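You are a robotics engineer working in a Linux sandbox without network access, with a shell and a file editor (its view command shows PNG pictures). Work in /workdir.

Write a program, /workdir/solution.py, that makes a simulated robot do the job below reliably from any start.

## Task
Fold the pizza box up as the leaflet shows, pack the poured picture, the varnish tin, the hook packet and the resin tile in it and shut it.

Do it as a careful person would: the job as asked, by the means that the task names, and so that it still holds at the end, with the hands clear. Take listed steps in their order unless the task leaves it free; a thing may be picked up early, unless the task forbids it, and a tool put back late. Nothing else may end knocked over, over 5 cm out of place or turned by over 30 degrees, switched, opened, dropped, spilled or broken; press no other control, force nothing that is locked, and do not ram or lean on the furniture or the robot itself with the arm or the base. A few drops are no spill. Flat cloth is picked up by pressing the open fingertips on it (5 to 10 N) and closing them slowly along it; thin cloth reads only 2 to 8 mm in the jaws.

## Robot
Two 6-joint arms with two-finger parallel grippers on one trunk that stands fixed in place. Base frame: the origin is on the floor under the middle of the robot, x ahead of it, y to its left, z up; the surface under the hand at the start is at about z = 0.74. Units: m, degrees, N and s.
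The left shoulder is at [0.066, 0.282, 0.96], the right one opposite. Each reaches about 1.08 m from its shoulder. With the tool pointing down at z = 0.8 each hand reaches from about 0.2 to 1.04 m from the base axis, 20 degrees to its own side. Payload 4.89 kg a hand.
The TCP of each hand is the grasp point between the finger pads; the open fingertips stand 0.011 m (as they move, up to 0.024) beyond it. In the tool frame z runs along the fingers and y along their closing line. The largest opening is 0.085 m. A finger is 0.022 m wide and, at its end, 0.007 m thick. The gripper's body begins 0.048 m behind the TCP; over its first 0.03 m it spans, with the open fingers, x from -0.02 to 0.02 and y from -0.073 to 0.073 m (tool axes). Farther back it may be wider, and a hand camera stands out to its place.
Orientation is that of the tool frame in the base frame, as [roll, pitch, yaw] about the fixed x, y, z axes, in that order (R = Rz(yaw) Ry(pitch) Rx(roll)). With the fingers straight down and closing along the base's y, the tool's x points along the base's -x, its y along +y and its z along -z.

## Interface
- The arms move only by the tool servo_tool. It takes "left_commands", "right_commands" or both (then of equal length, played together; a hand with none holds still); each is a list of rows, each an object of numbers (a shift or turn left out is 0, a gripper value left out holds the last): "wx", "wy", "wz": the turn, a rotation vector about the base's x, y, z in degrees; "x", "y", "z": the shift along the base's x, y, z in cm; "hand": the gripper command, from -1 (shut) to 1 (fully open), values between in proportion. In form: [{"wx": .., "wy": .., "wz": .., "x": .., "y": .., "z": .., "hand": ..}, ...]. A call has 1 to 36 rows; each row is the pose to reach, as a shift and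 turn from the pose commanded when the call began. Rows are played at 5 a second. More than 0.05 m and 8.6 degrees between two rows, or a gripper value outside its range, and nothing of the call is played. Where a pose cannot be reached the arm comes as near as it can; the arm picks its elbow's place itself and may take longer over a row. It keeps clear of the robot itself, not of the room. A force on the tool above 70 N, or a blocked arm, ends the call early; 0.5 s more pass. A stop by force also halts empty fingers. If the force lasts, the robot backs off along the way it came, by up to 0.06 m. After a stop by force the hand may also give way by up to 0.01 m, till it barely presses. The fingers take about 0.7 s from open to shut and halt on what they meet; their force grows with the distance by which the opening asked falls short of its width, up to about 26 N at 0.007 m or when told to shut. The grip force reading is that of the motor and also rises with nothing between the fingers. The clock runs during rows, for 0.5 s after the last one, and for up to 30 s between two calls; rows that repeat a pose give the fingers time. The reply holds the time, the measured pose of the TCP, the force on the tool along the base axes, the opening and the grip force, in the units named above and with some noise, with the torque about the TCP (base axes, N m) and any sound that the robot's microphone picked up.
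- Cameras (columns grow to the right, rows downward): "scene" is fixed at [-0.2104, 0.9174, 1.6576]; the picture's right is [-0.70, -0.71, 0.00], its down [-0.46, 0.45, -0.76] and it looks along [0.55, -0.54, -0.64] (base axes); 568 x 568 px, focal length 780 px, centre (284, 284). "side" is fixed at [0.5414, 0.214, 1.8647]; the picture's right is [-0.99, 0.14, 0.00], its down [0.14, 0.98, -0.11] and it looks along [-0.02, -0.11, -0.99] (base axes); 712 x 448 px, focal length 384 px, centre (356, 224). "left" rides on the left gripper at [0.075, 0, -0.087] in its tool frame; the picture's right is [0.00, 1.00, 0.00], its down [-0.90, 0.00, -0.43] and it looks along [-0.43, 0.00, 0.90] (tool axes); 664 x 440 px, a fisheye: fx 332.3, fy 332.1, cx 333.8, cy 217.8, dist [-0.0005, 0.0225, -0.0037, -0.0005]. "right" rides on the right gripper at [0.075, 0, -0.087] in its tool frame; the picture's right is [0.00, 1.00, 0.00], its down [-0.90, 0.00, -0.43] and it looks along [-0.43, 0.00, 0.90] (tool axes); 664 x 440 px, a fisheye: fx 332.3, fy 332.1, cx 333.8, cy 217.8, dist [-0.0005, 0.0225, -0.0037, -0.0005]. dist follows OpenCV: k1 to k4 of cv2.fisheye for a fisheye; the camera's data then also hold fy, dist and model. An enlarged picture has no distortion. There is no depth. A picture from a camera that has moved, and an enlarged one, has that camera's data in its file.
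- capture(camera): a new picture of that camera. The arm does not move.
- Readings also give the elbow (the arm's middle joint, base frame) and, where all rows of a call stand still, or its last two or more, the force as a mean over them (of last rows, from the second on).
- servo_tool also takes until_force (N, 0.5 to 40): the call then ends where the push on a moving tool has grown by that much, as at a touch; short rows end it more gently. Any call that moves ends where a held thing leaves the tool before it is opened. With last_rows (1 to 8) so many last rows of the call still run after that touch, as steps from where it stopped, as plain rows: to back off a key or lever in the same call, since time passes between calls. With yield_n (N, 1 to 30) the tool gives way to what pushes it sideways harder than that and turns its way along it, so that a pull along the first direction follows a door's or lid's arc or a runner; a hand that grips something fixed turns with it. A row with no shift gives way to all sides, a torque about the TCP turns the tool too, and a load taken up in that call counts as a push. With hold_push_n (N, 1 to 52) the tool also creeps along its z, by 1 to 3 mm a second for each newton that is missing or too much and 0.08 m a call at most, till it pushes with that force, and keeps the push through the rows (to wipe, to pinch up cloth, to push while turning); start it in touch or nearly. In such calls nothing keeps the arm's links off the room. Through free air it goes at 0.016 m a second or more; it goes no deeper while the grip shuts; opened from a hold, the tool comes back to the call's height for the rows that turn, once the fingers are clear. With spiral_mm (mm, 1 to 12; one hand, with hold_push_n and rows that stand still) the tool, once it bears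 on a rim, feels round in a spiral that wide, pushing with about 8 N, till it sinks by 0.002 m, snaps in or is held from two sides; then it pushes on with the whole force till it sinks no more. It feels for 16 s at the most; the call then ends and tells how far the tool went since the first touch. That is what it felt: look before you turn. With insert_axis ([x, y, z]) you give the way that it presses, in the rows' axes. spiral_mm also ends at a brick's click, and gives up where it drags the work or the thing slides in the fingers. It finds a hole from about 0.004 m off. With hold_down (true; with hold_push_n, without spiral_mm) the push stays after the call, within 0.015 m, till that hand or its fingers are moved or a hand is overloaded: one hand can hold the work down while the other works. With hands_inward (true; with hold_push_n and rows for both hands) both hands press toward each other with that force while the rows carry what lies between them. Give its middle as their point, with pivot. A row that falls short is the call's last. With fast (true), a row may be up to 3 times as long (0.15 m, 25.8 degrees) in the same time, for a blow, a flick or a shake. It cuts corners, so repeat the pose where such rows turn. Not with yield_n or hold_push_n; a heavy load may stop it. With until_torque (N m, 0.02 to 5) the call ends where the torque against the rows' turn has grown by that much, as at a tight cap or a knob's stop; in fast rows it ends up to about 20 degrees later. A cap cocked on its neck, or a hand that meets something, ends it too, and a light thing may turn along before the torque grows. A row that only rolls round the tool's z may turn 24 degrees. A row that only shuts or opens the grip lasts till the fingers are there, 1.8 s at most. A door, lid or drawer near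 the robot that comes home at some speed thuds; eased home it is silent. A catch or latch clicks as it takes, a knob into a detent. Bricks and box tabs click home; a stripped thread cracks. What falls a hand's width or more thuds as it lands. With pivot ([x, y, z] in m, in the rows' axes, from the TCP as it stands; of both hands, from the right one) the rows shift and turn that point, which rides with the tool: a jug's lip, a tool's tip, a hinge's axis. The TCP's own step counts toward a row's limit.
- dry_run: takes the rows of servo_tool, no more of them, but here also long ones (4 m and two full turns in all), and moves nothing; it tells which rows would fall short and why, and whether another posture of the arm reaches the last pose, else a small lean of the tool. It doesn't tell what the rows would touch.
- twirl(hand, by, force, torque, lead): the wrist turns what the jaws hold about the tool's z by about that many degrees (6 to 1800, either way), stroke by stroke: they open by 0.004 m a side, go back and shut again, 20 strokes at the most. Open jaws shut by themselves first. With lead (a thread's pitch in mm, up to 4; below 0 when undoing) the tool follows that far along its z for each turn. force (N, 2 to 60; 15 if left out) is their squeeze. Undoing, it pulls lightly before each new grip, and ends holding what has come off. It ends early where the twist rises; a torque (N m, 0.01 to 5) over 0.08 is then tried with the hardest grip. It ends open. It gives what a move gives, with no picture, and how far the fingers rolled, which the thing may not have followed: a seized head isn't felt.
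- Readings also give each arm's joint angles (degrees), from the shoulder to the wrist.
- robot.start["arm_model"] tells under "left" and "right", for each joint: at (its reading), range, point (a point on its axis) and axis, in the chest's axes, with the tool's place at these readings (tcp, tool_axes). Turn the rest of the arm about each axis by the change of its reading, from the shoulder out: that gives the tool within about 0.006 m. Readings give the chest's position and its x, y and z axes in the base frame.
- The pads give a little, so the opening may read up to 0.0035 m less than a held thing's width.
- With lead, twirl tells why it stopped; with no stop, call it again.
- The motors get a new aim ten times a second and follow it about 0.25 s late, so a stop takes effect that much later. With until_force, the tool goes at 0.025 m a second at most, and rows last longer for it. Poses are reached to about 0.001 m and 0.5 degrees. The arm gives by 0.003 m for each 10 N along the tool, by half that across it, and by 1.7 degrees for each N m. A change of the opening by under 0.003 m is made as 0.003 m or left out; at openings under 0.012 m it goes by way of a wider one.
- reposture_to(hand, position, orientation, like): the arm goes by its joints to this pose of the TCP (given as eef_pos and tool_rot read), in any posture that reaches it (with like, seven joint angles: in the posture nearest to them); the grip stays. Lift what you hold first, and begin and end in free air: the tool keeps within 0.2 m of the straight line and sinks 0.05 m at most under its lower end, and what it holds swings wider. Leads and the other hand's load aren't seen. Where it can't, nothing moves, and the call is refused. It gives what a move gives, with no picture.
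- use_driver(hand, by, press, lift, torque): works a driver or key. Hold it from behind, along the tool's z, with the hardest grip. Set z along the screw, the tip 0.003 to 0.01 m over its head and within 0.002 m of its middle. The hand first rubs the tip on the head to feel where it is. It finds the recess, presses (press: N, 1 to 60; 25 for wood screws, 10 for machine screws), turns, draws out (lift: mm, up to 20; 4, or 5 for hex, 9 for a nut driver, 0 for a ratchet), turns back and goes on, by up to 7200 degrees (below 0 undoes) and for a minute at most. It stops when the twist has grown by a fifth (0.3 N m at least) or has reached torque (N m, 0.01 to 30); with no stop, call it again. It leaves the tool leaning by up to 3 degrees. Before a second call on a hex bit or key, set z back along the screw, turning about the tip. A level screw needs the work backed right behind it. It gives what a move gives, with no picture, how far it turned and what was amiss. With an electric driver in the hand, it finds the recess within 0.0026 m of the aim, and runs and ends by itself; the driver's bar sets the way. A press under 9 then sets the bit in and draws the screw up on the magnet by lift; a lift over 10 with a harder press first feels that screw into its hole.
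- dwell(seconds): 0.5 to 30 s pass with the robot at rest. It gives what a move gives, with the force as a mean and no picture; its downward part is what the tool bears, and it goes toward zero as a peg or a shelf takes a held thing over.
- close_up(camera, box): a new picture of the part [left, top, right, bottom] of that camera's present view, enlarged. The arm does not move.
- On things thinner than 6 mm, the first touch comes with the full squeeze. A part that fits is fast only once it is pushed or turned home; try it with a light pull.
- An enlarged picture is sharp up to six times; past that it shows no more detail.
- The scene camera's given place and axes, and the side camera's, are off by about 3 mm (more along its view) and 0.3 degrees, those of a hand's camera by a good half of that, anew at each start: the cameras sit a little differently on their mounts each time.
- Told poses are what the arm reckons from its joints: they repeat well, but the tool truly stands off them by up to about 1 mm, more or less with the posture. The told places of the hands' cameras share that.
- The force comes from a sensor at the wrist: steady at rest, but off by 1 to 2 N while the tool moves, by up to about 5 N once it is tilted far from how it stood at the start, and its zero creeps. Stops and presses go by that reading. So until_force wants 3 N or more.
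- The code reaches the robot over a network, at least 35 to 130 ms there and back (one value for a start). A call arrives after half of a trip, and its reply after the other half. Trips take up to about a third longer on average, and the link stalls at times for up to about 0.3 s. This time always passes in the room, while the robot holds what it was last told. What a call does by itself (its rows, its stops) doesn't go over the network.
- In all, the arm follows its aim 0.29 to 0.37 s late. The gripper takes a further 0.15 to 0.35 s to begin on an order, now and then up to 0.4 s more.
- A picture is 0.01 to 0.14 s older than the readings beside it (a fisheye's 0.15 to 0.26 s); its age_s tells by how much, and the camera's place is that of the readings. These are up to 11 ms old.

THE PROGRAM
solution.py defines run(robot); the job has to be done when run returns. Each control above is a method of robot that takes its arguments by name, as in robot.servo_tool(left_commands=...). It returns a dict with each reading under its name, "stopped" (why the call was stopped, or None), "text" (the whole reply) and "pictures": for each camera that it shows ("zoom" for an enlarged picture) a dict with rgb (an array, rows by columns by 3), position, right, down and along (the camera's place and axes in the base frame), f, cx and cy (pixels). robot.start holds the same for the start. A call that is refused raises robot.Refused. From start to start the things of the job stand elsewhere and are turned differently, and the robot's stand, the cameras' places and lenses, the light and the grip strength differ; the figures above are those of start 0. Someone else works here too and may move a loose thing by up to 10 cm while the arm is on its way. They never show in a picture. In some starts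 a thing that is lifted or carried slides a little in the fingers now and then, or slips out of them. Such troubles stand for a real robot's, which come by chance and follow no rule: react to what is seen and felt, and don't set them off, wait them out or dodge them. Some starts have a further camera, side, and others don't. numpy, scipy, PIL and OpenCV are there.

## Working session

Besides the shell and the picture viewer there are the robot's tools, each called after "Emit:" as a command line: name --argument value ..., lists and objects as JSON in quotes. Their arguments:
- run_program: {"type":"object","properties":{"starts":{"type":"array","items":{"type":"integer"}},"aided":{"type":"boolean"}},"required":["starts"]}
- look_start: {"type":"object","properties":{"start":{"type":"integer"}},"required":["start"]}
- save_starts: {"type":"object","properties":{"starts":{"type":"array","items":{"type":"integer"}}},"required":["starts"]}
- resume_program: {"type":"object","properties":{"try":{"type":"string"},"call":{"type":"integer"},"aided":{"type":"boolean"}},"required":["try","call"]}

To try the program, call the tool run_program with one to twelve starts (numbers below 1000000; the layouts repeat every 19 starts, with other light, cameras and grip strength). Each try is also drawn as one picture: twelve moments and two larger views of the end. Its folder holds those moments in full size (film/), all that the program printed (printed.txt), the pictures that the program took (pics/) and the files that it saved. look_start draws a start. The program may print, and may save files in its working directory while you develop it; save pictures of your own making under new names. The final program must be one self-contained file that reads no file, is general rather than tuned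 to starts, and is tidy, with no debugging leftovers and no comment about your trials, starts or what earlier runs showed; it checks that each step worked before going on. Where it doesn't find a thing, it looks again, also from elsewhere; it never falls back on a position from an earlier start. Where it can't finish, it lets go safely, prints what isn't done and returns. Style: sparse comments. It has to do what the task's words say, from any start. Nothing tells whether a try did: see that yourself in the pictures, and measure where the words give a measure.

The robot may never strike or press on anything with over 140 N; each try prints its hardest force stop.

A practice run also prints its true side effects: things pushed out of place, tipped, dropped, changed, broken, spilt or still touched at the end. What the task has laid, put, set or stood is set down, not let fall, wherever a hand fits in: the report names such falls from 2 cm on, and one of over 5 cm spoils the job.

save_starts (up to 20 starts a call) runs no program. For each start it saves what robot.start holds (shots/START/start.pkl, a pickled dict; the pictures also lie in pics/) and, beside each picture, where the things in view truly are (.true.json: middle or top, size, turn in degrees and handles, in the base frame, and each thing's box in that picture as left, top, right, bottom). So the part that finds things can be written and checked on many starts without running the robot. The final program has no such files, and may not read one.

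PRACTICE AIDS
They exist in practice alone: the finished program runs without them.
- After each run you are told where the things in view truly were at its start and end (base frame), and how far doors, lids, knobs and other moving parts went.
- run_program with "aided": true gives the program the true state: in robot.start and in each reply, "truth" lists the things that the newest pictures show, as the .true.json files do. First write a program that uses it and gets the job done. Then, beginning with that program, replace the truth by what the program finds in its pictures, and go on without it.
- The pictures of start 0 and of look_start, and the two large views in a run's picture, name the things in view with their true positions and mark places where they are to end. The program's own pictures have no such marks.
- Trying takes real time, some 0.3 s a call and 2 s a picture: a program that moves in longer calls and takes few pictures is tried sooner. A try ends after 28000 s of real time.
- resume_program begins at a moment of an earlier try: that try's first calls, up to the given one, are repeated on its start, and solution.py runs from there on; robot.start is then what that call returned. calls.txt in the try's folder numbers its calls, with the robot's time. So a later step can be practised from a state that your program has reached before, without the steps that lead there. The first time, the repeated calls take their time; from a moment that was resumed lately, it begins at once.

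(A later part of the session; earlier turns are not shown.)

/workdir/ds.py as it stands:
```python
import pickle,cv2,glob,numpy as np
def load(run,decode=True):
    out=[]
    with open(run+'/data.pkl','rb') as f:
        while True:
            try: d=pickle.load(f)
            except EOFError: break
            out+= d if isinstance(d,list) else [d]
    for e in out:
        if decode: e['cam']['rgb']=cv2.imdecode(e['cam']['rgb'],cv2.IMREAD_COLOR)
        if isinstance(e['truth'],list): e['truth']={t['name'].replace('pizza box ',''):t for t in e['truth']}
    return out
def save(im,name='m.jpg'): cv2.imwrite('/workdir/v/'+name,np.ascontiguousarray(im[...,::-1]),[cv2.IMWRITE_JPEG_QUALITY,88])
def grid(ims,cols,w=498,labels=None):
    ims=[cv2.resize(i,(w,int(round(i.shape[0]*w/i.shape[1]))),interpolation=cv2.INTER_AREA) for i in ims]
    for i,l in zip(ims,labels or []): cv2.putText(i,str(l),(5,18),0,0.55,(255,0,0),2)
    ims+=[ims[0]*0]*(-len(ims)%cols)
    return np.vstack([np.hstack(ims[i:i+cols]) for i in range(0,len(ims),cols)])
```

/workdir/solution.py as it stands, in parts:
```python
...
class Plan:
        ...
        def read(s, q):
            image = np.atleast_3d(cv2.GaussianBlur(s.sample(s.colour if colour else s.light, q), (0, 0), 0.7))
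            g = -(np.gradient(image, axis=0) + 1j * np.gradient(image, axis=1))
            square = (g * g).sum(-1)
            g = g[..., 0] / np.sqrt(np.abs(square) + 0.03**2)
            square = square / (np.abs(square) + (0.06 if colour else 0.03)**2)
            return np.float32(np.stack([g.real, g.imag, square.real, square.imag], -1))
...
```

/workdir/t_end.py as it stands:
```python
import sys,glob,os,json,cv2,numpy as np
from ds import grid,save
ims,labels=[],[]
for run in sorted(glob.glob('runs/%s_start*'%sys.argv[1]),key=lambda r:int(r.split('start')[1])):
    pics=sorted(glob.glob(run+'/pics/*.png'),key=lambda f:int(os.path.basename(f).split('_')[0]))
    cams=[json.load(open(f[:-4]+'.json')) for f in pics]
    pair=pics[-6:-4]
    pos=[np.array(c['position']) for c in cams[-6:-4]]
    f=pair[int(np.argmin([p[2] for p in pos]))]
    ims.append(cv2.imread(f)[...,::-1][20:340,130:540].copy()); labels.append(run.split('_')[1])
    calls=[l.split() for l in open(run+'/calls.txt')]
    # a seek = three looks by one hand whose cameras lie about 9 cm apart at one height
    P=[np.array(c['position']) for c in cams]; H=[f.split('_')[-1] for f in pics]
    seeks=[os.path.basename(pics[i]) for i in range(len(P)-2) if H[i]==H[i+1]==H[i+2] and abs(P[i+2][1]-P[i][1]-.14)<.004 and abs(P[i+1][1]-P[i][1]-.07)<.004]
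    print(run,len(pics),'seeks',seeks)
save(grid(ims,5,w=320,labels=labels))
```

Emit:
run_program --starts '[95,97,102,103,105,109,111,112,113,98]'

```text
start 95: the program ran to its end; ended at 829 s after 387 calls; force stops 0; side effects: none; picture: runs/065_start95/film.png
truly, at the start (base frame, m): pizza box middle [0.536, 0.169, 0.741], turned 173.0 degrees; poured picture middle [0.559, 0.478, 0.748], turned -149.0 degrees; pizza box inside top [0.536, 0.168, 0.743], turned 173.0 degrees; varnish tin middle [0.674, 0.45, 0.749], turned -86.0 degrees; hook packet middle [0.693, -0.201, 0.749], turned 59.0 degrees; resin tile middle [0.459, -0.274, 0.748], turned -9.0 degrees; pizza box inner wall middle [0.558, 0.343, 0.741], turned to 0.0 degrees (shut 90.0, open 0.0); pizza box wall top middle [0.554, 0.316, 0.741], turned to -0.0 degrees (shut 90.0, open 0.0); pizza box front wall middle [0.551, 0.289, 0.741], turned to -0.0 degrees (shut 90.0, open 0.0); pizza box left front ear middle [0.666, 0.277, 0.741], turned to -0.0 degrees (shut 90.0, open 0.0); pizza box right front ear middle [0.436, 0.305, 0.741], turned to -0.0 degrees (shut 90.0, open 0.0); pizza box lid middle [0.507, -0.065, 0.741], turned to 0.0 degrees (shut 90.0, open 0.0); pizza box left lid wing middle [0.612, -0.081, 0.741], turned to 0.0 degrees (shut 90.0, open 0.0); pizza box lid flap middle [0.493, -0.175, 0.741], turned to 0.0 degrees (shut 90.0, open 0.0); pizza box left side middle [0.651, 0.155, 0.741], turned to 0.0 degrees (shut 90.0, open 0.0); pizza box right lid wing middle [0.402, -0.055, 0.741], turned to 0.0 degrees (shut 90.0, open 0.0)
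truly, at the end (base frame, m): pizza box middle [0.497, 0.129, 0.741], turned -180.0 degrees; poured picture middle [0.498, 0.075, 0.751], turned -90.0 degrees; pizza box inside top [0.497, 0.127, 0.743], turned -180.0 degrees; varnish tin middle [0.444, 0.151, 0.752], turned -101.0 degrees; resin tile middle [0.552, 0.152, 0.751], turned 90.0 degrees; pizza box wall top middle [0.497, 0.223, 0.789], turned to 94.8 degrees (shut 90.0, open 0.0); pizza box front wall middle [0.497, 0.226, 0.766], turned to 89.4 degrees (shut 90.0, open 0.0); pizza box lid flap middle [0.497, 0.214, 0.77], turned to 86.9 degrees (shut 90.0, open 0.0); pizza box inner wall middle [0.497, 0.219, 0.765], turned to 84.3 degrees (shut 90.0, open 0.0); pizza box left front ear middle [0.559, 0.223, 0.765], turned to 89.6 degrees (shut 90.0, open 0.0); pizza box right front ear middle [0.435, 0.222, 0.765], turned to 89.6 degrees (shut 90.0, open 0.0); pizza box lid middle [0.497, 0.122, 0.789], turned to 92.7 degrees (shut 90.0, open 0.0); pizza box left lid wing middle [0.582, 0.125, 0.771], turned to 96.6 degrees (shut 90.0, open 0.0); pizza box left side middle [0.589, 0.129, 0.766], turned to 90.0 degrees (shut 90.0, open 0.0); pizza box right lid wing middle [0.413, 0.125, 0.771], turned to 96.6 degrees (shut 90.0, open 0.0); pizza box right side middle [0.406, 0.129, 0.766], turned to 90.1 degrees (shut 90.0, open 0.0)
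truly, parts that move: pizza box inner wall turns from 90 (shut) to 0 (open) degrees: 0 at the start, 0 to 100.8 on the way, 84.3 at the end; pizza box wall top turns from 90 (shut) to 0 (open) degrees: -0 at the start, -0 to 98.3 on the way, 94.8 at the end; pizza box front wall turns from 90 (shut) to 0 (open) degrees: -0 at the start, -0.5 to 90.6 on the way, 89.4 at the end; pizza box left front ear turns from 90 (shut) to 0 (open) degrees: -0 at the start, -75.6 to 146.4 on the way, 89.6 at the end; pizza box right front ear turns from 90 (shut) to 0 (open) degrees: -0 at the start, -78.5 to 147.2 on the way, 89.6 at the end; pizza box lid turns from 90 (shut) to 0 (open) degrees: 0 at the start, 0 to 92.7 on the way, 92.7 at the end; pizza box left lid wing turns from 90 (shut) to 0 (open) degrees: 0 at the start, 0 to 163.9 on the way, 96.6 at the end; pizza box lid flap turns from 90 (shut) to 0 (open) degrees: 0 at the start, 0 to 100 on the way, 86.9 at the end
The box is folded, packed and shut.

start 97: the program ran to its end; ended at 787 s after 364 calls; force stops 0; side effects: none; picture: runs/065_start97/film.png
truly, at the start (base frame, m): pizza box middle [0.754, 0.126, 0.741], turned -180.0 degrees; poured picture middle [0.709, 0.497, 0.748], turned 111.0 degrees; pizza box inside top [0.754, 0.124, 0.743], turned -180.0 degrees; varnish tin middle [0.681, 0.389, 0.749], turned 101.0 degrees; hook packet middle [0.781, -0.316, 0.749], turned 19.0 degrees; resin tile middle [0.954, -0.25, 0.748], turned 139.0 degrees; pizza box inner wall middle [0.752, 0.301, 0.741], turned to 0.0 degrees (shut 90.0, open 0.0); pizza box right front ear middle [0.637, 0.247, 0.741], turned to -0.0 degrees (shut 90.0, open 0.0); pizza box wall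 top middle [0.752, 0.274, 0.741], turned to -0.0 degrees (shut 90.0, open 0.0); pizza box front wall middle [0.753, 0.246, 0.741], turned to -0.0 degrees (shut 90.0, open 0.0); pizza box right lid wing middle [0.65, -0.115, 0.741], turned to 0.0 degrees (shut 90.0, open 0.0); pizza box left front ear middle [0.868, 0.249, 0.741], turned to -0.0 degrees (shut 90.0, open 0.0); pizza box right side middle [0.638, 0.125, 0.741], turned to 0.0 degrees (shut 90.0, open 0.0); pizza box right back ear middle [0.639, 0.004, 0.741], turned to 0.0 degrees (shut 90.0, open 0.0); pizza box lid middle [0.756, -0.111, 0.741], turned to 0.0 degrees (shut 90.0, open 0.0); pizza box lid flap middle [0.757, -0.222, 0.741], turned to 0.0 degrees (shut 90.0, open 0.0)
truly, at the end (base frame, m): pizza box middle [0.698, 0.047, 0.741], turned -179.0 degrees; pizza box inside top [0.698, 0.045, 0.743], turned -179.0 degrees; varnish tin middle [0.646, 0.069, 0.752], turned 87.0 degrees; hook packet middle [0.699, 0.065, 0.752], turned 91.0 degrees; resin tile middle [0.753, 0.071, 0.751], turned 91.0 degrees; pizza box wall top middle [0.696, 0.14, 0.789], turned to 94.5 degrees (shut 90.0, open 0.0); pizza box front wall middle [0.696, 0.143, 0.766], turned to 89.4 degrees (shut 90.0, open 0.0); pizza box inner wall middle [0.696, 0.136, 0.765], turned to 84.7 degrees (shut 90.0, open 0.0); pizza box lid flap middle [0.696, 0.132, 0.77], turned to 87.0 degrees (shut 90.0, open 0.0); pizza box left front ear middle [0.758, 0.141, 0.766], turned to 89.6 degrees (shut 90.0, open 0.0); pizza box right front ear middle [0.634, 0.139, 0.765], turned to 89.6 degrees (shut 90.0, open 0.0); pizza box lid middle [0.698, 0.04, 0.789], turned to 92.6 degrees (shut 90.0, open 0.0); pizza box back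 wall middle [0.699, -0.051, 0.766], turned to 87.4 degrees (shut 90.0, open 0.0); pizza box right back ear middle [0.635, -0.048, 0.765], turned to 89.4 degrees (shut 90.0, open 0.0); pizza box left back ear middle [0.764, -0.046, 0.765], turned to 89.4 degrees (shut 90.0, open 0.0); pizza box left lid wing middle [0.784, 0.044, 0.771], turned to 93.8 degrees (shut 90.0, open 0.0)
truly, parts that move: pizza box inner wall turns from 90 (shut) to 0 (open) degrees: 0 at the start, 0 to 99.2 on the way, 84.7 at the end; pizza box right front ear turns from 90 (shut) to 0 (open) degrees: -0 at the start, -77.3 to 144.6 on the way, 89.6 at the end; pizza box wall top turns from 90 (shut) to 0 (open) degrees: -0 at the start, -0 to 98.3 on the way, 94.5 at the end; pizza box front wall turns from 90 (shut) to 0 (open) degrees: -0 at the start, -0.4 to 90.6 on the way, 89.4 at the end; pizza box right lid wing turns from 90 (shut) to 0 (open) degrees: 0 at the start, 0 to 161.7 on the way, 95.2 at the end; pizza box left front ear turns from 90 (shut) to 0 (open) degrees: -0 at the start, -71.2 to 150.8 on the way, 89.6 at the end; pizza box right side turns from 90 (shut) to 0 (open) degrees: 0 at the start, 0 to 160.4 on the way, 90.1 at the end; pizza box right back ear turns from 90 (shut) to 0 (open) degrees: 0 at the start, -77.3 to 144.6 on the way, 89.4 at the end
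The box is folded, packed and shut.

start 102: the program ran to its end; ended at 878 s after 401 calls; force stops 0; side effects: none; picture: runs/065_start102/film.png
truly, at the start (base frame, m): pizza box middle [0.677, 0.012, 0.741], turned 170.0 degrees; poured picture middle [0.855, 0.376, 0.748], turned -75.0 degrees; pizza box inside top [0.677, 0.01, 0.743], turned 170.0 degrees; varnish tin middle [0.791, 0.25, 0.749], turned -159.0 degrees; hook packet middle [0.844, -0.407, 0.749], turned 61.0 degrees; resin tile middle [0.562, -0.493, 0.748], turned -101.0 degrees; pizza box lid flap middle [0.618, -0.33, 0.741], turned to 0.0 degrees (shut 90.0, open 0.0); pizza box right front ear middle [0.584, 0.153, 0.741], turned to -0.0 degrees (shut 90.0, open 0.0); pizza box inner wall middle [0.707, 0.185, 0.741], turned to 0.0 degrees (shut 90.0, open 0.0); pizza box left lid wing middle [0.74, -0.242, 0.741], turned to 0.0 degrees (shut 90.0, open 0.0); pizza box wall top middle [0.703, 0.158, 0.741], turned to -0.0 degrees (shut 90.0, open 0.0); pizza box lid middle [0.637, -0.221, 0.741], turned to 0.0 degrees (shut 90.0, open 0.0); pizza box front wall middle [0.698, 0.131, 0.741], turned to -0.0 degrees (shut 90.0, open 0.0); pizza box right lid wing middle [0.532, -0.206, 0.741], turned to 0.0 degrees (shut 90.0, open 0.0); pizza box right side middle [0.563, 0.032, 0.741], turned to 0.0 degrees (shut 90.0, open 0.0); pizza box left back ear middle [0.77, -0.126, 0.741], turned to 0.0 degrees (shut 90.0, open 0.0)
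truly, at the end (base frame, m): pizza box middle [0.596, 0.024, 0.741], turned -180.0 degrees; poured picture middle [0.597, -0.031, 0.751], turned -91.0 degrees; pizza box inside top [0.596, 0.022, 0.743], turned -180.0 degrees; varnish tin middle [0.544, 0.047, 0.752], turned 170.0 degrees; hook packet middle [0.598, 0.042, 0.752], turned 91.0 degrees; resin tile middle [0.65, 0.048, 0.751], turned -92.0 degrees; pizza box wall top middle [0.596, 0.117, 0.79], turned to 90.2 degrees (shut 90.0, open 0.0); pizza box front wall middle [0.596, 0.121, 0.766], turned to 89.4 degrees (shut 90.0, open 0.0); pizza box inner wall middle [0.596, 0.113, 0.766], turned to 88.9 degrees (shut 90.0, open 0.0); pizza box lid flap middle [0.596, 0.109, 0.77], turned to 87.0 degrees (shut 90.0, open 0.0); pizza box left front ear middle [0.658, 0.117, 0.766], turned to 89.6 degrees (shut 90.0, open 0.0); pizza box right front ear middle [0.534, 0.117, 0.765], turned to 89.6 degrees (shut 90.0, open 0.0); pizza box back wall middle [0.597, -0.074, 0.766], turned to 87.4 degrees (shut 90.0, open 0.0); pizza box left back ear middle [0.661, -0.07, 0.765], turned to 89.4 degrees (shut 90.0, open 0.0); pizza box right back ear middle [0.532, -0.07, 0.765], turned to 89.4 degrees (shut 90.0, open 0.0); pizza box lid middle [0.596, 0.017, 0.79], turned to 92.6 degrees (shut 90.0, open 0.0)
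truly, parts that move: pizza box lid flap turns from 90 (shut) to 0 (open) degrees: 0 at the start, 0 to 105.9 on the way, 87 at the end; pizza box right front ear turns from 90 (shut) to 0 (open) degrees: -0 at the start, -77.5 to 146.1 on the way, 89.6 at the end; pizza box inner wall turns from 90 (shut) to 0 (open) degrees: 0 at the start, 0 to 109.2 on the way, 88.9 at the end; pizza box left lid wing turns from 90 (shut) to 0 (open) degrees: 0 at the start, 0 to 160.8 on the way, 95.2 at the end; pizza box wall top turns from 90 (shut) to 0 (open) degrees: -0 at the start, -0.2 to 98.3 on the way, 90.2 at the end; pizza box lid turns from 90 (shut) to 0 (open) degrees: 0 at the start, -0.1 to 92.6 on the way, 92.6 at the end; pizza box front wall turns from 90 (shut) to 0 (open) degrees: -0 at the start, -0.4 to 90.6 on the way, 89.4 at the end; pizza box right lid wing turns from 90 (shut) to 0 (open) degrees: 0 at the start, 0 to 162.8 on the way, 96.5 at the end
The box is folded, packed and shut.

start 103: the program ran to its end; ended at 832 s after 384 calls; force stops 0; side effects: none; picture: runs/065_start103/film.png
truly, at the start (base frame, m): pizza box middle [0.783, 0.093, 0.741], turned -172.0 degrees; poured picture middle [0.701, 0.454, 0.748], turned -35.0 degrees; pizza box inside top [0.783, 0.091, 0.743], turned -172.0 degrees; varnish tin middle [0.603, 0.339, 0.749], turned 92.0 degrees; hook packet middle [0.873, -0.357, 0.749], turned -51.0 degrees; resin tile middle [0.666, -0.449, 0.748], turned -134.0 degrees; pizza box right lid wing middle [0.713, -0.16, 0.741], turned to 0.0 degrees (shut 90.0, open 0.0); pizza box lid middle [0.817, -0.141, 0.741], turned to 0.0 degrees (shut 90.0, open 0.0); pizza box lid flap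 middle [0.834, -0.251, 0.741], turned to 0.0 degrees (shut 90.0, open 0.0); pizza box right back ear middle [0.686, -0.043, 0.741], turned to 0.0 degrees (shut 90.0, open 0.0); pizza box right front ear middle [0.65, 0.197, 0.741], turned to -0.0 degrees (shut 90.0, open 0.0); pizza box back wall middle [0.8, -0.027, 0.741], turned to -0.0 degrees (shut 90.0, open 0.0); pizza box inner wall middle [0.757, 0.266, 0.741], turned to 0.0 degrees (shut 90.0, open 0.0); pizza box left lid wing middle [0.922, -0.129, 0.741], turned to 0.0 degrees (shut 90.0, open 0.0); pizza box wall top middle [0.761, 0.239, 0.741], turned to -0.0 degrees (shut 90.0, open 0.0); pizza box front wall middle [0.765, 0.212, 0.741], turned to -0.0 degrees (shut 90.0, open 0.0)
truly, at the end (base frame, m): pizza box middle [0.646, 0.099, 0.741], turned -179.0 degrees; poured picture middle [0.649, 0.046, 0.751], turned -89.0 degrees; pizza box inside top [0.646, 0.098, 0.743], turned -179.0 degrees; varnish tin middle [0.594, 0.121, 0.752], turned 92.0 degrees; hook packet middle [0.647, 0.119, 0.752], turned -90.0 degrees; resin tile middle [0.701, 0.124, 0.751], turned -91.0 degrees; pizza box wall top middle [0.645, 0.193, 0.789], turned to 91.6 degrees (shut 90.0, open 0.0); pizza box front wall middle [0.645, 0.196, 0.766], turned to 89.4 degrees (shut 90.0, open 0.0); pizza box lid flap middle [0.645, 0.185, 0.77], turned to 86.9 degrees (shut 90.0, open 0.0); pizza box inner wall middle [0.645, 0.189, 0.766], turned to 87.5 degrees (shut 90.0, open 0.0); pizza box left front ear middle [0.707, 0.193, 0.765], turned to 89.6 degrees (shut 90.0, open 0.0); pizza box right front ear middle [0.583, 0.192, 0.765], turned to 89.6 degrees (shut 90.0, open 0.0); pizza box lid middle [0.646, 0.092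, 0.789], turned to 92.6 degrees (shut 90.0, open 0.0); pizza box left lid wing middle [0.731, 0.096, 0.771], turned to 95.0 degrees (shut 90.0, open 0.0); pizza box left side middle [0.737, 0.1, 0.766], turned to 90.2 degrees (shut 90.0, open 0.0); pizza box right lid wing middle [0.56, 0.095, 0.771], turned to 94.7 degrees (shut 90.0, open 0.0)
truly, parts that move: pizza box right lid wing turns from 90 (shut) to 0 (open) degrees: 0 at the start, 0 to 160.6 on the way, 94.7 at the end; pizza box lid turns from 90 (shut) to 0 (open) degrees: 0 at the start, 0 to 92.6 on the way, 92.6 at the end; pizza box lid flap turns from 90 (shut) to 0 (open) degrees: 0 at the start, 0 to 97.3 on the way, 86.9 at the end; pizza box right back ear turns from 90 (shut) to 0 (open) degrees: 0 at the start, -77.8 to 145 on the way, 89.4 at the end; pizza box right front ear turns from 90 (shut) to 0 (open) degrees: -0 at the start, -77.8 to 145.2 on the way, 89.6 at the end; pizza box back wall turns from 90 (shut) to 0 (open) degrees: -0 at the start, -0.1 to 90.5 on the way, 87.4 at the end; pizza box inner wall turns from 90 (shut) to 0 (open) degrees: 0 at the start, 0 to 109.5 on the way, 87.5 at the end; pizza box left lid wing turns from 90 (shut) to 0 (open) degrees: 0 at the start, 0 to 161.3 on the way, 95 at the end
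The box is folded, packed and shut.

start 105: the program ran to its end; ended at 819 s after 383 calls; force stops 0; side effects: none; picture: runs/065_start105/film.png
truly, at the start (base frame, m): pizza box middle [0.727, -0.042, 0.741], turned -169.0 degrees; poured picture middle [0.888, 0.25, 0.748], turned -120.0 degrees; pizza box inside top [0.727, -0.044, 0.743], turned -169.0 degrees; varnish tin middle [0.685, 0.256, 0.749], turned -22.0 degrees; hook packet middle [0.917, -0.485, 0.749], turned -19.0 degrees; resin tile middle [0.73, -0.478, 0.748], turned 67.0 degrees; pizza box right lid wing middle [0.667, -0.297, 0.741], turned to 0.0 degrees (shut 90.0, open 0.0); pizza box right back ear middle [0.636, -0.182, 0.741], turned to 0.0 degrees (shut 90.0, open 0.0); pizza box lid middle [0.771, -0.275, 0.741], turned to 0.0 degrees (shut 90.0, open 0.0); pizza box inner wall middle [0.695, 0.13, 0.741], turned to 0.0 degrees (shut 90.0, open 0.0); pizza box wall top middle [0.7, 0.103, 0.741], turned to -0.0 degrees (shut 90.0, open 0.0); pizza box back wall middle [0.749, -0.161, 0.741], turned to -0.0 degrees (shut 90.0, open 0.0); pizza box right side middle [0.613, -0.064, 0.741], turned to 0.0 degrees (shut 90.0, open 0.0); pizza box lid flap middle [0.791, -0.384, 0.741], turned to 0.0 degrees (shut 90.0, open 0.0); pizza box front wall middle [0.705, 0.076, 0.741], turned to -0.0 degrees (shut 90.0, open 0.0); pizza box right front ear middle [0.591, 0.057, 0.741], turned to -0.0 degrees (shut 90.0, open 0.0)
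truly, at the end (base frame, m): pizza box middle [0.697, 0.014, 0.741], turned 180.0 degrees; poured picture middle [0.698, -0.041, 0.751], turned -91.0 degrees; pizza box inside top [0.697, 0.012, 0.743], turned 180.0 degrees; varnish tin middle [0.646, 0.037, 0.752], turned -22.0 degrees; hook packet middle [0.7, 0.032, 0.752], turned -90.0 degrees; resin tile middle [0.753, 0.037, 0.751], turned 90.0 degrees; pizza box wall top middle [0.698, 0.107, 0.789], turned to 94.6 degrees (shut 90.0, open 0.0); pizza box front wall middle [0.698, 0.111, 0.766], turned to 89.4 degrees (shut 90.0, open 0.0); pizza box inner wall middle [0.698, 0.103, 0.765], turned to 84.5 degrees (shut 90.0, open 0.0); pizza box lid flap middle [0.698, 0.099, 0.77], turned to 86.9 degrees (shut 90.0, open 0.0); pizza box left front ear middle [0.76, 0.107, 0.765], turned to 89.6 degrees (shut 90.0, open 0.0); pizza box right front ear middle [0.636, 0.107, 0.766], turned to 89.6 degrees (shut 90.0, open 0.0); pizza box back wall middle [0.697, -0.084, 0.766], turned to 87.4 degrees (shut 90.0, open 0.0); pizza box left back ear middle [0.761, -0.08, 0.765], turned to 89.4 degrees (shut 90.0, open 0.0); pizza box right back ear middle [0.632, -0.079, 0.765], turned to 89.4 degrees (shut 90.0, open 0.0); pizza box lid middle [0.697, 0.007, 0.789], turned to 92.7 degrees (shut 90.0, open 0.0)
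truly, parts that move: pizza box right lid wing turns from 90 (shut) to 0 (open) degrees: 0 at the start, 0 to 162.7 on the way, 95.9 at the end; pizza box right back ear turns from 90 (shut) to 0 (open) degrees: 0 at the start, -76.8 to 145 on the way, 89.4 at the end; pizza box lid turns from 90 (shut) to 0 (open) degrees: 0 at the start, 0 to 92.7 on the way, 92.7 at the end; pizza box inner wall turns from 90 (shut) to 0 (open) degrees: 0 at the start, 0 to 99.7 on the way, 84.5 at the end; pizza box wall top turns from 90 (shut) to 0 (open) degrees: -0 at the start, -0.1 to 98.2 on the way, 94.6 at the end; pizza box back wall turns from 90 (shut) to 0 (open) degrees: -0 at the start, -0.1 to 90.5 on the way, 87.4 at the end; pizza box right side turns from 90 (shut) to 0 (open) degrees: 0 at the start, 0 to 160.3 on the way, 90 at the end; pizza box lid flap turns from 90 (shut) to 0 (open) degrees: 0 at the start, 0 to 98.2 on the way, 86.9 at the end
The box is folded, packed and shut.

start 109: the program ran to its end; ended at 832 s after 366 calls; force stops 0; side effects: none; picture: runs/065_start109/film.png
truly, at the start (base frame, m): pizza box middle [0.679, 0.044, 0.741], turned 170.0 degrees; poured picture middle [0.623, 0.524, 0.748], turned 112.0 degrees; pizza box inside top [0.679, 0.042, 0.743], turned 170.0 degrees; varnish tin middle [0.854, 0.461, 0.749], turned 46.0 degrees; hook packet middle [0.524, -0.363, 0.749], turned -123.0 degrees; resin tile middle [0.859, -0.207, 0.748], turned 161.0 degrees; pizza box back wall middle [0.658, -0.075, 0.741], turned to -0.0 degrees (shut 90.0, open 0.0); pizza box lid middle [0.638, -0.189, 0.741], turned to 0.0 degrees (shut 90.0, open 0.0); pizza box left lid wing middle [0.742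, -0.21, 0.741], turned to 0.0 degrees (shut 90.0, open 0.0); pizza box right lid wing middle [0.533, -0.174, 0.741], turned to 0.0 degrees (shut 90.0, open 0.0); pizza box left back ear middle [0.772, -0.094, 0.741], turned to 0.0 degrees (shut 90.0, open 0.0); pizza box right back ear middle [0.544, -0.055, 0.741], turned to 0.0 degrees (shut 90.0, open 0.0); pizza box lid flap middle [0.619, -0.298, 0.741], turned to 0.0 degrees (shut 90.0, open 0.0); pizza box inner wall middle [0.709, 0.216, 0.741], turned to 0.0 degrees (shut 90.0, open 0.0); pizza box wall top middle [0.704, 0.19, 0.741], turned to -0.0 degrees (shut 90.0, open 0.0); pizza box left side middle [0.793, 0.024, 0.741], turned to 0.0 degrees (shut 90.0, open 0.0)
truly, at the end (base frame, m): pizza box middle [0.547, 0.071, 0.741], turned -179.0 degrees; poured picture middle [0.549, 0.017, 0.751], turned 91.0 degrees; pizza box inside top [0.547, 0.07, 0.743], turned -179.0 degrees; varnish tin middle [0.493, 0.093, 0.752], turned 137.0 degrees; hook packet middle [0.548, 0.09, 0.752], turned -89.0 degrees; resin tile middle [0.602, 0.095, 0.751], turned 90.0 degrees; pizza box wall top middle [0.546, 0.165, 0.789], turned to 94.4 degrees (shut 90.0, open 0.0); pizza box front wall middle [0.546, 0.168, 0.766], turned to 89.4 degrees (shut 90.0, open 0.0); pizza box inner wall middle [0.546, 0.161, 0.765], turned to 84.8 degrees (shut 90.0, open 0.0); pizza box lid flap middle [0.546, 0.156, 0.77], turned to 86.9 degrees (shut 90.0, open 0.0); pizza box left front ear middle [0.608, 0.165, 0.766], turned to 89.6 degrees (shut 90.0, open 0.0); pizza box right front ear middle [0.484, 0.164, 0.766], turned to 89.6 degrees (shut 90.0, open 0.0); pizza box lid middle [0.547, 0.064, 0.789], turned to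 92.6 degrees (shut 90.0, open 0.0); pizza box left lid wing middle [0.632, 0.068, 0.771], turned to 94.1 degrees (shut 90.0, open 0.0); pizza box left side middle [0.638, 0.072, 0.766], turned to 89.9 degrees (shut 90.0, open 0.0); pizza box right lid wing middle [0.461, 0.067, 0.771], turned to 95.3 degrees (shut 90.0, open 0.0)
truly, parts that move: pizza box back wall turns from 90 (shut) to 0 (open) degrees: -0 at the start, -0.1 to 90.5 on the way, 87.4 at the end; pizza box lid turns from 90 (shut) to 0 (open) degrees: 0 at the start, 0 to 92.6 on the way, 92.6 at the end; pizza box left lid wing turns from 90 (shut) to 0 (open) degrees: 0 at the start, 0 to 159.3 on the way, 94.1 at the end; pizza box right lid wing turns from 90 (shut) to 0 (open) degrees: 0 at the start, 0 to 161.8 on the way, 95.3 at the end; pizza box left back ear turns from 90 (shut) to 0 (open) degrees: 0 at the start, -76 to 144.2 on the way, 89.4 at the end; pizza box right back ear turns from 90 (shut) to 0 (open) degrees: 0 at the start, -77.4 to 146 on the way, 89.4 at the end; pizza box lid flap turns from 90 (shut) to 0 (open) degrees: 0 at the start, 0 to 98.9 on the way, 86.9 at the end; pizza box inner wall turns from 90 (shut) to 0 (open) degrees: 0 at the start, 0 to 108.6 on the way, 84.8 at the end
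The box is folded, packed and shut.

start 111: the program ran to its end; ended at 773 s after 345 calls; force stops 0; side effects: none; picture: runs/065_start111/film.png
truly, at the start (base frame, m): pizza box middle [0.676, 0.068, 0.741], turned 178.0 degrees; poured picture middle [0.747, 0.437, 0.748], turned -102.0 degrees; pizza box inside top [0.676, 0.067, 0.743], turned 178.0 degrees; varnish tin middle [0.609, 0.4, 0.749], turned -152.0 degrees; hook packet middle [0.86, -0.256, 0.749], turned 78.0 degrees; resin tile middle [0.539, -0.411, 0.748], turned -135.0 degrees; pizza box lid flap middle [0.663, -0.279, 0.741], turned to 0.0 degrees (shut 90.0, open 0.0); pizza box right lid wing middle [0.562, -0.167, 0.741], turned to 0.0 degrees (shut 90.0, open 0.0); pizza box lid middle [0.667, -0.168, 0.741], turned to 0.0 degrees (shut 90.0, open 0.0); pizza box inner wall middle [0.682, 0.243, 0.741], turned to 0.0 degrees (shut 90.0, open 0.0); pizza box left lid wing middle [0.773, -0.175, 0.741], turned to 0.0 degrees (shut 90.0, open 0.0); pizza box wall top middle [0.681, 0.216, 0.741], turned to -0.0 degrees (shut 90.0, open 0.0); pizza box back wall middle [0.672, -0.052, 0.741], turned to -0.0 degrees (shut 90.0, open 0.0); pizza box right back ear middle [0.556, -0.048, 0.741], turned to 0.0 degrees (shut 90.0, open 0.0); pizza box right front ear middle [0.565, 0.195, 0.741], turned to -0.0 degrees (shut 90.0, open 0.0); pizza box front wall middle [0.68, 0.189, 0.741], turned to -0.0 degrees (shut 90.0, open 0.0)
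truly, at the end (base frame, m): pizza box middle [0.593, 0.078, 0.741], turned -180.0 degrees; poured picture middle [0.594, 0.024, 0.751], turned -90.0 degrees; pizza box inside top [0.593, 0.076, 0.743], turned -180.0 degrees; varnish tin middle [0.541, 0.101, 0.752], turned -167.0 degrees; hook packet middle [0.595, 0.097, 0.752], turned 91.0 degrees; resin tile middle [0.646, 0.102, 0.751], turned -89.0 degrees; pizza box wall top middle [0.593, 0.171, 0.789], turned to 92.8 degrees (shut 90.0, open 0.0); pizza box front wall middle [0.592, 0.175, 0.766], turned to 89.4 degrees (shut 90.0, open 0.0); pizza box inner wall middle [0.593, 0.167, 0.766], turned to 86.3 degrees (shut 90.0, open 0.0); pizza box lid flap middle [0.593, 0.163, 0.77], turned to 87.0 degrees (shut 90.0, open 0.0); pizza box left front ear middle [0.655, 0.172, 0.765], turned to 89.6 degrees (shut 90.0, open 0.0); pizza box right front ear middle [0.53, 0.171, 0.765], turned to 89.6 degrees (shut 90.0, open 0.0); pizza box lid middle [0.593, 0.071, 0.79], turned to 92.6 degrees (shut 90.0, open 0.0); pizza box left lid wing middle [0.679, 0.074, 0.771], turned to 95.0 degrees (shut 90.0, open 0.0); pizza box left side middle [0.685, 0.078, 0.766], turned to 90.3 degrees (shut 90.0, open 0.0); pizza box right lid wing middle [0.508, 0.073, 0.771], turned to 95.4 degrees (shut 90.0, open 0.0)
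truly, parts that move: pizza box lid flap turns from 90 (shut) to 0 (open) degrees: 0 at the start, 0 to 102 on the way, 87 at the end; pizza box right lid wing turns from 90 (shut) to 0 (open) degrees: 0 at the start, 0 to 161.8 on the way, 95.4 at the end; pizza box lid turns from 90 (shut) to 0 (open) degrees: 0 at the start, 0 to 92.6 on the way, 92.6 at the end; pizza box inner wall turns from 90 (shut) to 0 (open) degrees: 0 at the start, 0 to 98.9 on the way, 86.3 at the end; pizza box left lid wing turns from 90 (shut) to 0 (open) degrees: 0 at the start, 0 to 161.2 on the way, 95 at the end; pizza box wall top turns from 90 (shut) to 0 (open) degrees: -0 at the start, -0.1 to 98.2 on the way, 92.8 at the end; pizza box back wall turns from 90 (shut) to 0 (open) degrees: -0 at the start, -0.1 to 90.5 on the way, 87.4 at the end; pizza box right back ear turns from 90 (shut) to 0 (open) degrees: 0 at the start, -77.3 to 147.6 on the way, 89.4 at the end
The box is folded, packed and shut.

start 112: the program ran to its end; ended at 770 s after 344 calls; force stops 0; side effects: none; picture: runs/065_start112/film.png
truly, at the start (base frame, m): pizza box middle [0.603, 0.036, 0.741], turned 179.0 degrees; poured picture middle [0.695, 0.361, 0.748], turned 106.0 degrees; pizza box inside top [0.603, 0.035, 0.743], turned 179.0 degrees; varnish tin middle [0.559, 0.363, 0.749], turned 84.0 degrees; hook packet middle [0.685, -0.449, 0.749], turned 170.0 degrees; resin tile middle [0.825, -0.36, 0.748], turned 44.0 degrees; pizza box lid middle [0.598, -0.2, 0.741], turned to 0.0 degrees (shut 90.0, open 0.0); pizza box left lid wing middle [0.704, -0.205, 0.741], turned to 0.0 degrees (shut 90.0, open 0.0); pizza box lid flap middle [0.596, -0.311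, 0.741], turned to 0.0 degrees (shut 90.0, open 0.0); pizza box right lid wing middle [0.493, -0.201, 0.741], turned to 0.0 degrees (shut 90.0, open 0.0); pizza box inner wall middle [0.606, 0.212, 0.741], turned to 0.0 degrees (shut 90.0, open 0.0); pizza box back wall middle [0.601, -0.084, 0.741], turned to -0.0 degrees (shut 90.0, open 0.0); pizza box wall top middle [0.606, 0.185, 0.741], turned to -0.0 degrees (shut 90.0, open 0.0); pizza box left back ear middle [0.716, -0.086, 0.741], turned to 0.0 degrees (shut 90.0, open 0.0); pizza box right back ear middle [0.485, -0.082, 0.741], turned to 0.0 degrees (shut 90.0, open 0.0); pizza box front wall middle [0.605, 0.157, 0.741], turned to -0.0 degrees (shut 90.0, open 0.0)
truly, at the end (base frame, m): pizza box middle [0.597, 0.046, 0.741], turned -180.0 degrees; poured picture middle [0.598, -0.008, 0.751], turned 90.0 degrees; pizza box inside top [0.597, 0.044, 0.743], turned -180.0 degrees; varnish tin middle [0.545, 0.069, 0.752], turned 69.0 degrees; hook packet middle [0.598, 0.064, 0.752], turned -89.0 degrees; resin tile middle [0.651, 0.069, 0.751], turned 0.0 degrees; pizza box wall top middle [0.597, 0.139, 0.789], turned to 90.9 degrees (shut 90.0, open 0.0); pizza box front wall middle [0.597, 0.143, 0.766], turned to 89.4 degrees (shut 90.0, open 0.0); pizza box inner wall middle [0.597, 0.136, 0.766], turned to 88.2 degrees (shut 90.0, open 0.0); pizza box lid flap middle [0.597, 0.131, 0.77], turned to 86.9 degrees (shut 90.0, open 0.0); pizza box left front ear middle [0.659, 0.14, 0.766], turned to 89.6 degrees (shut 90.0, open 0.0); pizza box right front ear middle [0.534, 0.139, 0.766], turned to 89.6 degrees (shut 90.0, open 0.0); pizza box lid middle [0.597, 0.039, 0.789], turned to 92.7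 degrees (shut 90.0, open 0.0); pizza box back wall middle [0.598, -0.052, 0.766], turned to 87.4 degrees (shut 90.0, open 0.0); pizza box left back ear middle [0.662, -0.047, 0.765], turned to 89.4 degrees (shut 90.0, open 0.0); pizza box right back ear middle [0.533, -0.048, 0.765], turned to 89.4 degrees (shut 90.0, open 0.0)
truly, parts that move: pizza box lid turns from 90 (shut) to 0 (open) degrees: 0 at the start, 0 to 92.7 on the way, 92.7 at the end; pizza box left lid wing turns from 90 (shut) to 0 (open) degrees: 0 at the start, 0 to 161.8 on the way, 95.3 at the end; pizza box lid flap turns from 90 (shut) to 0 (open) degrees: 0 at the start, 0 to 104.4 on the way, 86.9 at the end; pizza box right lid wing turns from 90 (shut) to 0 (open) degrees: 0 at the start, 0 to 161.1 on the way, 94.9 at the end; pizza box inner wall turns from 90 (shut) to 0 (open) degrees: 0 at the start, 0 to 109.3 on the way, 88.2 at the end; pizza box back wall turns from 90 (shut) to 0 (open) degrees: -0 at the start, -0.1 to 90.5 on the way, 87.4 at the end; pizza box wall top turns from 90 (shut) to 0 (open) degrees: -0 at the start, -0.1 to 98.1 on the way, 90.9 at the end; pizza box left back ear turns from 90 (shut) to 0 (open) degrees: 0 at the start, -75.6 to 146.3 on the way, 89.4 at the end
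The box is folded, packed and shut.

start 113: the program ran to its end; ended at 811 s after 359 calls; force stops 0; side effects: none; picture: runs/065_start113/film.png
truly, at the start (base frame, m): pizza box middle [0.655, 0.112, 0.741], turned 164.0 degrees; poured picture middle [0.703, 0.408, 0.748], turned -66.0 degrees; pizza box inside top [0.654, 0.111, 0.743], turned 164.0 degrees; varnish tin middle [0.498, 0.529, 0.749], turned 29.0 degrees; hook packet middle [0.735, -0.311, 0.749], turned -138.0 degrees; resin tile middle [0.665, -0.389, 0.748], turned -82.0 degrees; pizza box left lid wing middle [0.693, -0.147, 0.741], turned to 0.0 degrees (shut 90.0, open 0.0); pizza box lid middle [0.592, -0.115, 0.741], turned to 0.0 degrees (shut 90.0, open 0.0); pizza box lid flap middle [0.562, -0.222, 0.741], turned to 0.0 degrees (shut 90.0, open 0.0); pizza box inner wall middle [0.702, 0.281, 0.741], turned to 0.0 degrees (shut 90.0, open 0.0); pizza box wall top middle [0.694, 0.255, 0.741], turned to -0.0 degrees (shut 90.0, open 0.0); pizza box left back ear middle [0.734, -0.034, 0.741], turned to 0.0 degrees (shut 90.0, open 0.0); pizza box right front ear middle [0.576, 0.261, 0.741], turned to -0.0 degrees (shut 90.0, open 0.0); pizza box back wall middle [0.622, -0.004, 0.741], turned to -0.0 degrees (shut 90.0, open 0.0); pizza box front wall middle [0.687, 0.229, 0.741], turned to -0.0 degrees (shut 90.0, open 0.0); pizza box right lid wing middle [0.489, -0.09, 0.741], turned to 0.0 degrees (shut 90.0, open 0.0)
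truly, at the end (base frame, m): pizza box middle [0.55, 0.119, 0.741], turned 180.0 degrees; poured picture middle [0.55, 0.064, 0.751], turned -90.0 degrees; pizza box inside top [0.55, 0.118, 0.743], turned 180.0 degrees; varnish tin middle [0.5, 0.141, 0.752], turned -1.0 degrees; hook packet middle [0.552, 0.137, 0.752], turned 90.0 degrees; resin tile middle [0.605, 0.142, 0.751], turned -91.0 degrees; pizza box wall top middle [0.55, 0.213, 0.789], turned to 94.8 degrees (shut 90.0, open 0.0); pizza box front wall middle [0.55, 0.216, 0.766], turned to 89.4 degrees (shut 90.0, open 0.0); pizza box inner wall middle [0.55, 0.209, 0.765], turned to 84.3 degrees (shut 90.0, open 0.0); pizza box lid flap middle [0.55, 0.205, 0.769], turned to 86.7 degrees (shut 90.0, open 0.0); pizza box left front ear middle [0.612, 0.213, 0.765], turned to 89.6 degrees (shut 90.0, open 0.0); pizza box right front ear middle [0.487, 0.213, 0.766], turned to 89.6 degrees (shut 90.0, open 0.0); pizza box lid middle [0.55, 0.112, 0.789], turned to 92.9 degrees (shut 90.0, open 0.0); pizza box left lid wing middle [0.635, 0.115, 0.77], turned to 96.2 degrees (shut 90.0, open 0.0); pizza box left side middle [0.641, 0.119, 0.766], turned to 90.2 degrees (shut 90.0, open 0.0); pizza box right lid wing middle [0.465, 0.115, 0.77], turned to 96.1 degrees (shut 90.0, open 0.0)
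truly, parts that move: pizza box left lid wing turns from 90 (shut) to 0 (open) degrees: 0 at the start, 0 to 163.2 on the way, 96.2 at the end; pizza box lid turns from 90 (shut) to 0 (open) degrees: 0 at the start, -0.2 to 92.9 on the way, 92.9 at the end; pizza box lid flap turns from 90 (shut) to 0 (open) degrees: 0 at the start, 0 to 103.5 on the way, 86.7 at the end; pizza box inner wall turns from 90 (shut) to 0 (open) degrees: 0 at the start, 0 to 101.8 on the way, 84.3 at the end; pizza box wall top turns from 90 (shut) to 0 (open) degrees: -0 at the start, -0.1 to 98.3 on the way, 94.8 at the end; pizza box left back ear turns from 90 (shut) to 0 (open) degrees: 0 at the start, -75.2 to 144.7 on the way, 89.4 at the end; pizza box right front ear turns from 90 (shut) to 0 (open) degrees: -0 at the start, -78.2 to 147.1 on the way, 89.6 at the end; pizza box back wall turns from 90 (shut) to 0 (open) degrees: -0 at the start, -0.9 to 90.5 on the way, 87.4 at the end
The box is folded, packed and shut.

start 98: the program ran to its end; ended at 897 s after 398 calls; force stops 0; side effects: none; picture: runs/065_start98/film.png
truly, at the start (base frame, m): pizza box middle [0.616, -0.046, 0.741], turned -21.0 degrees; poured picture middle [0.546, 0.368, 0.748], turned -71.0 degrees; pizza box inside top [0.617, -0.044, 0.743], turned -21.0 degrees; varnish tin middle [0.489, 0.203, 0.749], turned -123.0 degrees; hook packet middle [0.47, -0.244, 0.749], turned 25.0 degrees; resin tile middle [0.861, -0.472, 0.748], turned 10.0 degrees; pizza box left back ear middle [0.55, 0.107, 0.741], turned to 0.0 degrees (shut 90.0, open 0.0); pizza box left lid wing middle [0.601, 0.216, 0.741], turned to 0.0 degrees (shut 90.0, open 0.0); pizza box back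 wall middle [0.659, 0.067, 0.741], turned to -0.0 degrees (shut 90.0, open 0.0); pizza box inner wall middle [0.554, -0.21, 0.741], turned to 0.0 degrees (shut 90.0, open 0.0); pizza box lid middle [0.699, 0.175, 0.741], turned to 0.0 degrees (shut 90.0, open 0.0); pizza box left side middle [0.508, -0.005, 0.741], turned to 0.0 degrees (shut 90.0, open 0.0); pizza box wall top middle [0.564, -0.184, 0.741], turned to -0.0 degrees (shut 90.0, open 0.0); pizza box right front ear middle [0.681, -0.201, 0.741], turned to -0.0 degrees (shut 90.0, open 0.0); pizza box front wall middle [0.573, -0.159, 0.741], turned to -0.0 degrees (shut 90.0, open 0.0); pizza box lid flap middle [0.738, 0.279, 0.741], turned to 0.0 degrees (shut 90.0, open 0.0)
truly, at the end (base frame, m): pizza box middle [0.546, -0.063, 0.741], turned 0.0 degrees; poured picture middle [0.546, -0.009, 0.751], turned -89.0 degrees; pizza box inside top [0.546, -0.061, 0.743], turned 0.0 degrees; varnish tin middle [0.494, -0.09, 0.752], turned -122.0 degrees; hook packet middle [0.546, -0.082, 0.752], turned 91.0 degrees; resin tile middle [0.597, -0.086, 0.751], turned -90.0 degrees; pizza box wall top middle [0.546, -0.156, 0.79], turned to 88.9 degrees (shut 90.0, open 0.0); pizza box front wall middle [0.546, -0.16, 0.766], turned to 89.4 degrees (shut 90.0, open 0.0); pizza box inner wall middle [0.546, -0.153, 0.766], turned to 90.3 degrees (shut 90.0, open 0.0); pizza box lid flap middle [0.546, -0.148, 0.77], turned to 87.0 degrees (shut 90.0, open 0.0); pizza box right front ear middle [0.608, -0.156, 0.765], turned to 89.6 degrees (shut 90.0, open 0.0); pizza box left front ear middle [0.484, -0.157, 0.765], turned to 89.6 degrees (shut 90.0, open 0.0); pizza box lid middle [0.545, -0.056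, 0.789], turned to 92.6 degrees (shut 90.0, open 0.0); pizza box right lid wing middle [0.63, -0.059, 0.771], turned to 96.6 degrees (shut 90.0, open 0.0); pizza box left lid wing middle [0.46, -0.059, 0.771], turned to 95.2 degrees (shut 90.0, open 0.0); pizza box right side middle [0.637, -0.062, 0.766], turned to 90.0 degrees (shut 90.0, open 0.0)
truly, parts that move: pizza box left back ear turns from 90 (shut) to 0 (open) degrees: 0 at the start, -75.8 to 147.6 on the way, 89.4 at the end; pizza box left lid wing turns from 90 (shut) to 0 (open) degrees: 0 at the start, 0 to 161.4 on the way, 95.2 at the end; pizza box back wall turns from 90 (shut) to 0 (open) degrees: -0 at the start, -0.1 to 90.5 on the way, 87.4 at the end; pizza box inner wall turns from 90 (shut) to 0 (open) degrees: 0 at the start, 0 to 108.4 on the way, 90.3 at the end; pizza box lid turns from 90 (shut) to 0 (open) degrees: 0 at the start, -0.1 to 92.6 on the way, 92.6 at the end; pizza box left side turns from 90 (shut) to 0 (open) degrees: 0 at the start, 0 to 160 on the way, 90.1 at the end; pizza box wall top turns from 90 (shut) to 0 (open) degrees: -0 at the start, -0 to 98.3 on the way, 88.9 at the end; pizza box right front ear turns from 90 (shut) to 0 (open) degrees: -0 at the start, -75.1 to 145 on the way, 89.6 at the end
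The box is folded, packed and shut.
```

```bash
cd /workdir; python3 t_end.py 065; cmp solution.py old/solution_064.py && echo unchanged
```

```text
runs/065_start95 106 seeks ['349_right.png']
runs/065_start97 99 seeks []
runs/065_start98 105 seeks []
runs/065_start102 115 seeks ['269_left.png', '308_left.png', '370_right.png']
runs/065_start103 106 seeks ['347_right.png']
runs/065_start105 103 seeks []
runs/065_start109 100 seeks []
runs/065_start111 94 seeks []
runs/065_start112 94 seeks []
runs/065_start113 99 seeks []
unchanged
```

View /workdir/v/m.jpg

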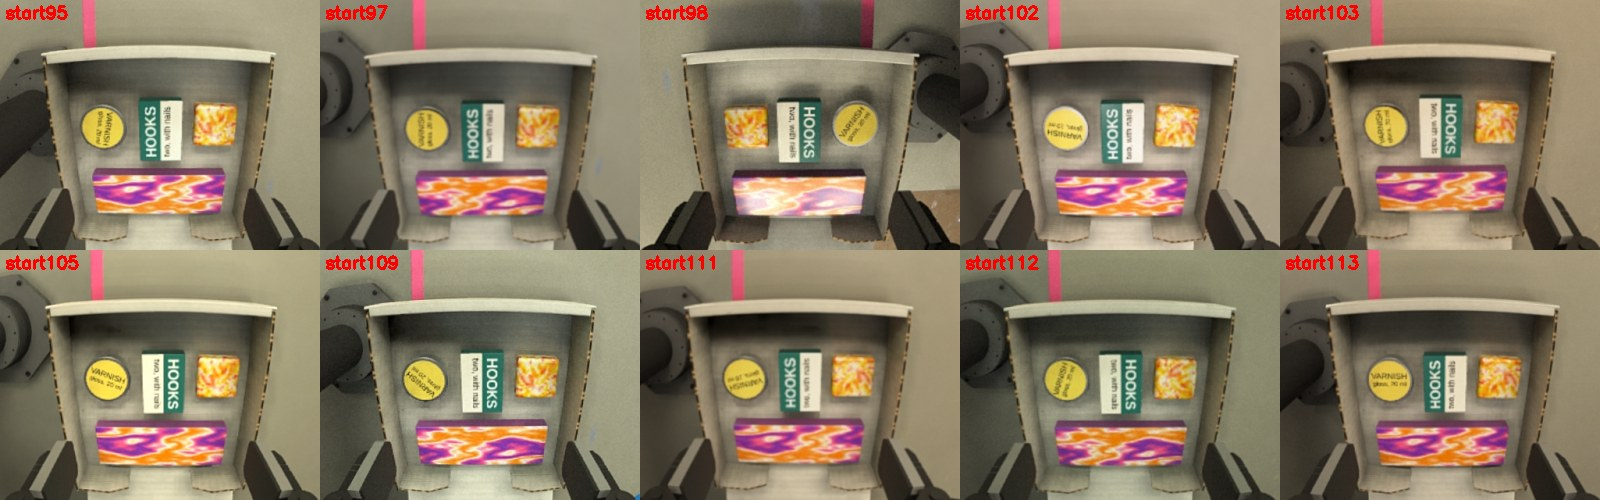

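```bash
cd /workdir && cmp solution.py old/solution_064.py && echo same && wc -l solution.py && python -c "import ast;ast.parse(open('solution.py').read());print('parses')" && ls && ls -d */065* 2>/dev/null | head -20
```

```text
same
1724 solution.py
parses
L
P
__pycache__
ds.py
geo.py
jumps.py
layouts.pkl
mk.sh
mont.py
mounts.pkl
mounts.py
old
pics
runs
shots
solution.py
src
start0
t_c22.py
t_cal.py
t_close.py
t_col.py
t_conf.py
t_conf2.py
t_conf3.py
t_dr.py
t_end.py
t_find.py
t_geo.py
t_h24.py
t_items.py
t_lay.py
t_lib.py
t_mg.py
t_misc.py
t_ov.py
t_reach.py
t_reach2.py
t_rect.py
t_show.py
t_si.py
t_sk.py
t_tb.py
t_track.py
tab.py
top.py
top2.py
util.py
v
runs/065_start102
runs/065_start103
runs/065_start105
runs/065_start109
runs/065_start111
runs/065_start112
runs/065_start113
runs/065_start95
runs/065_start97
runs/065_start98
```

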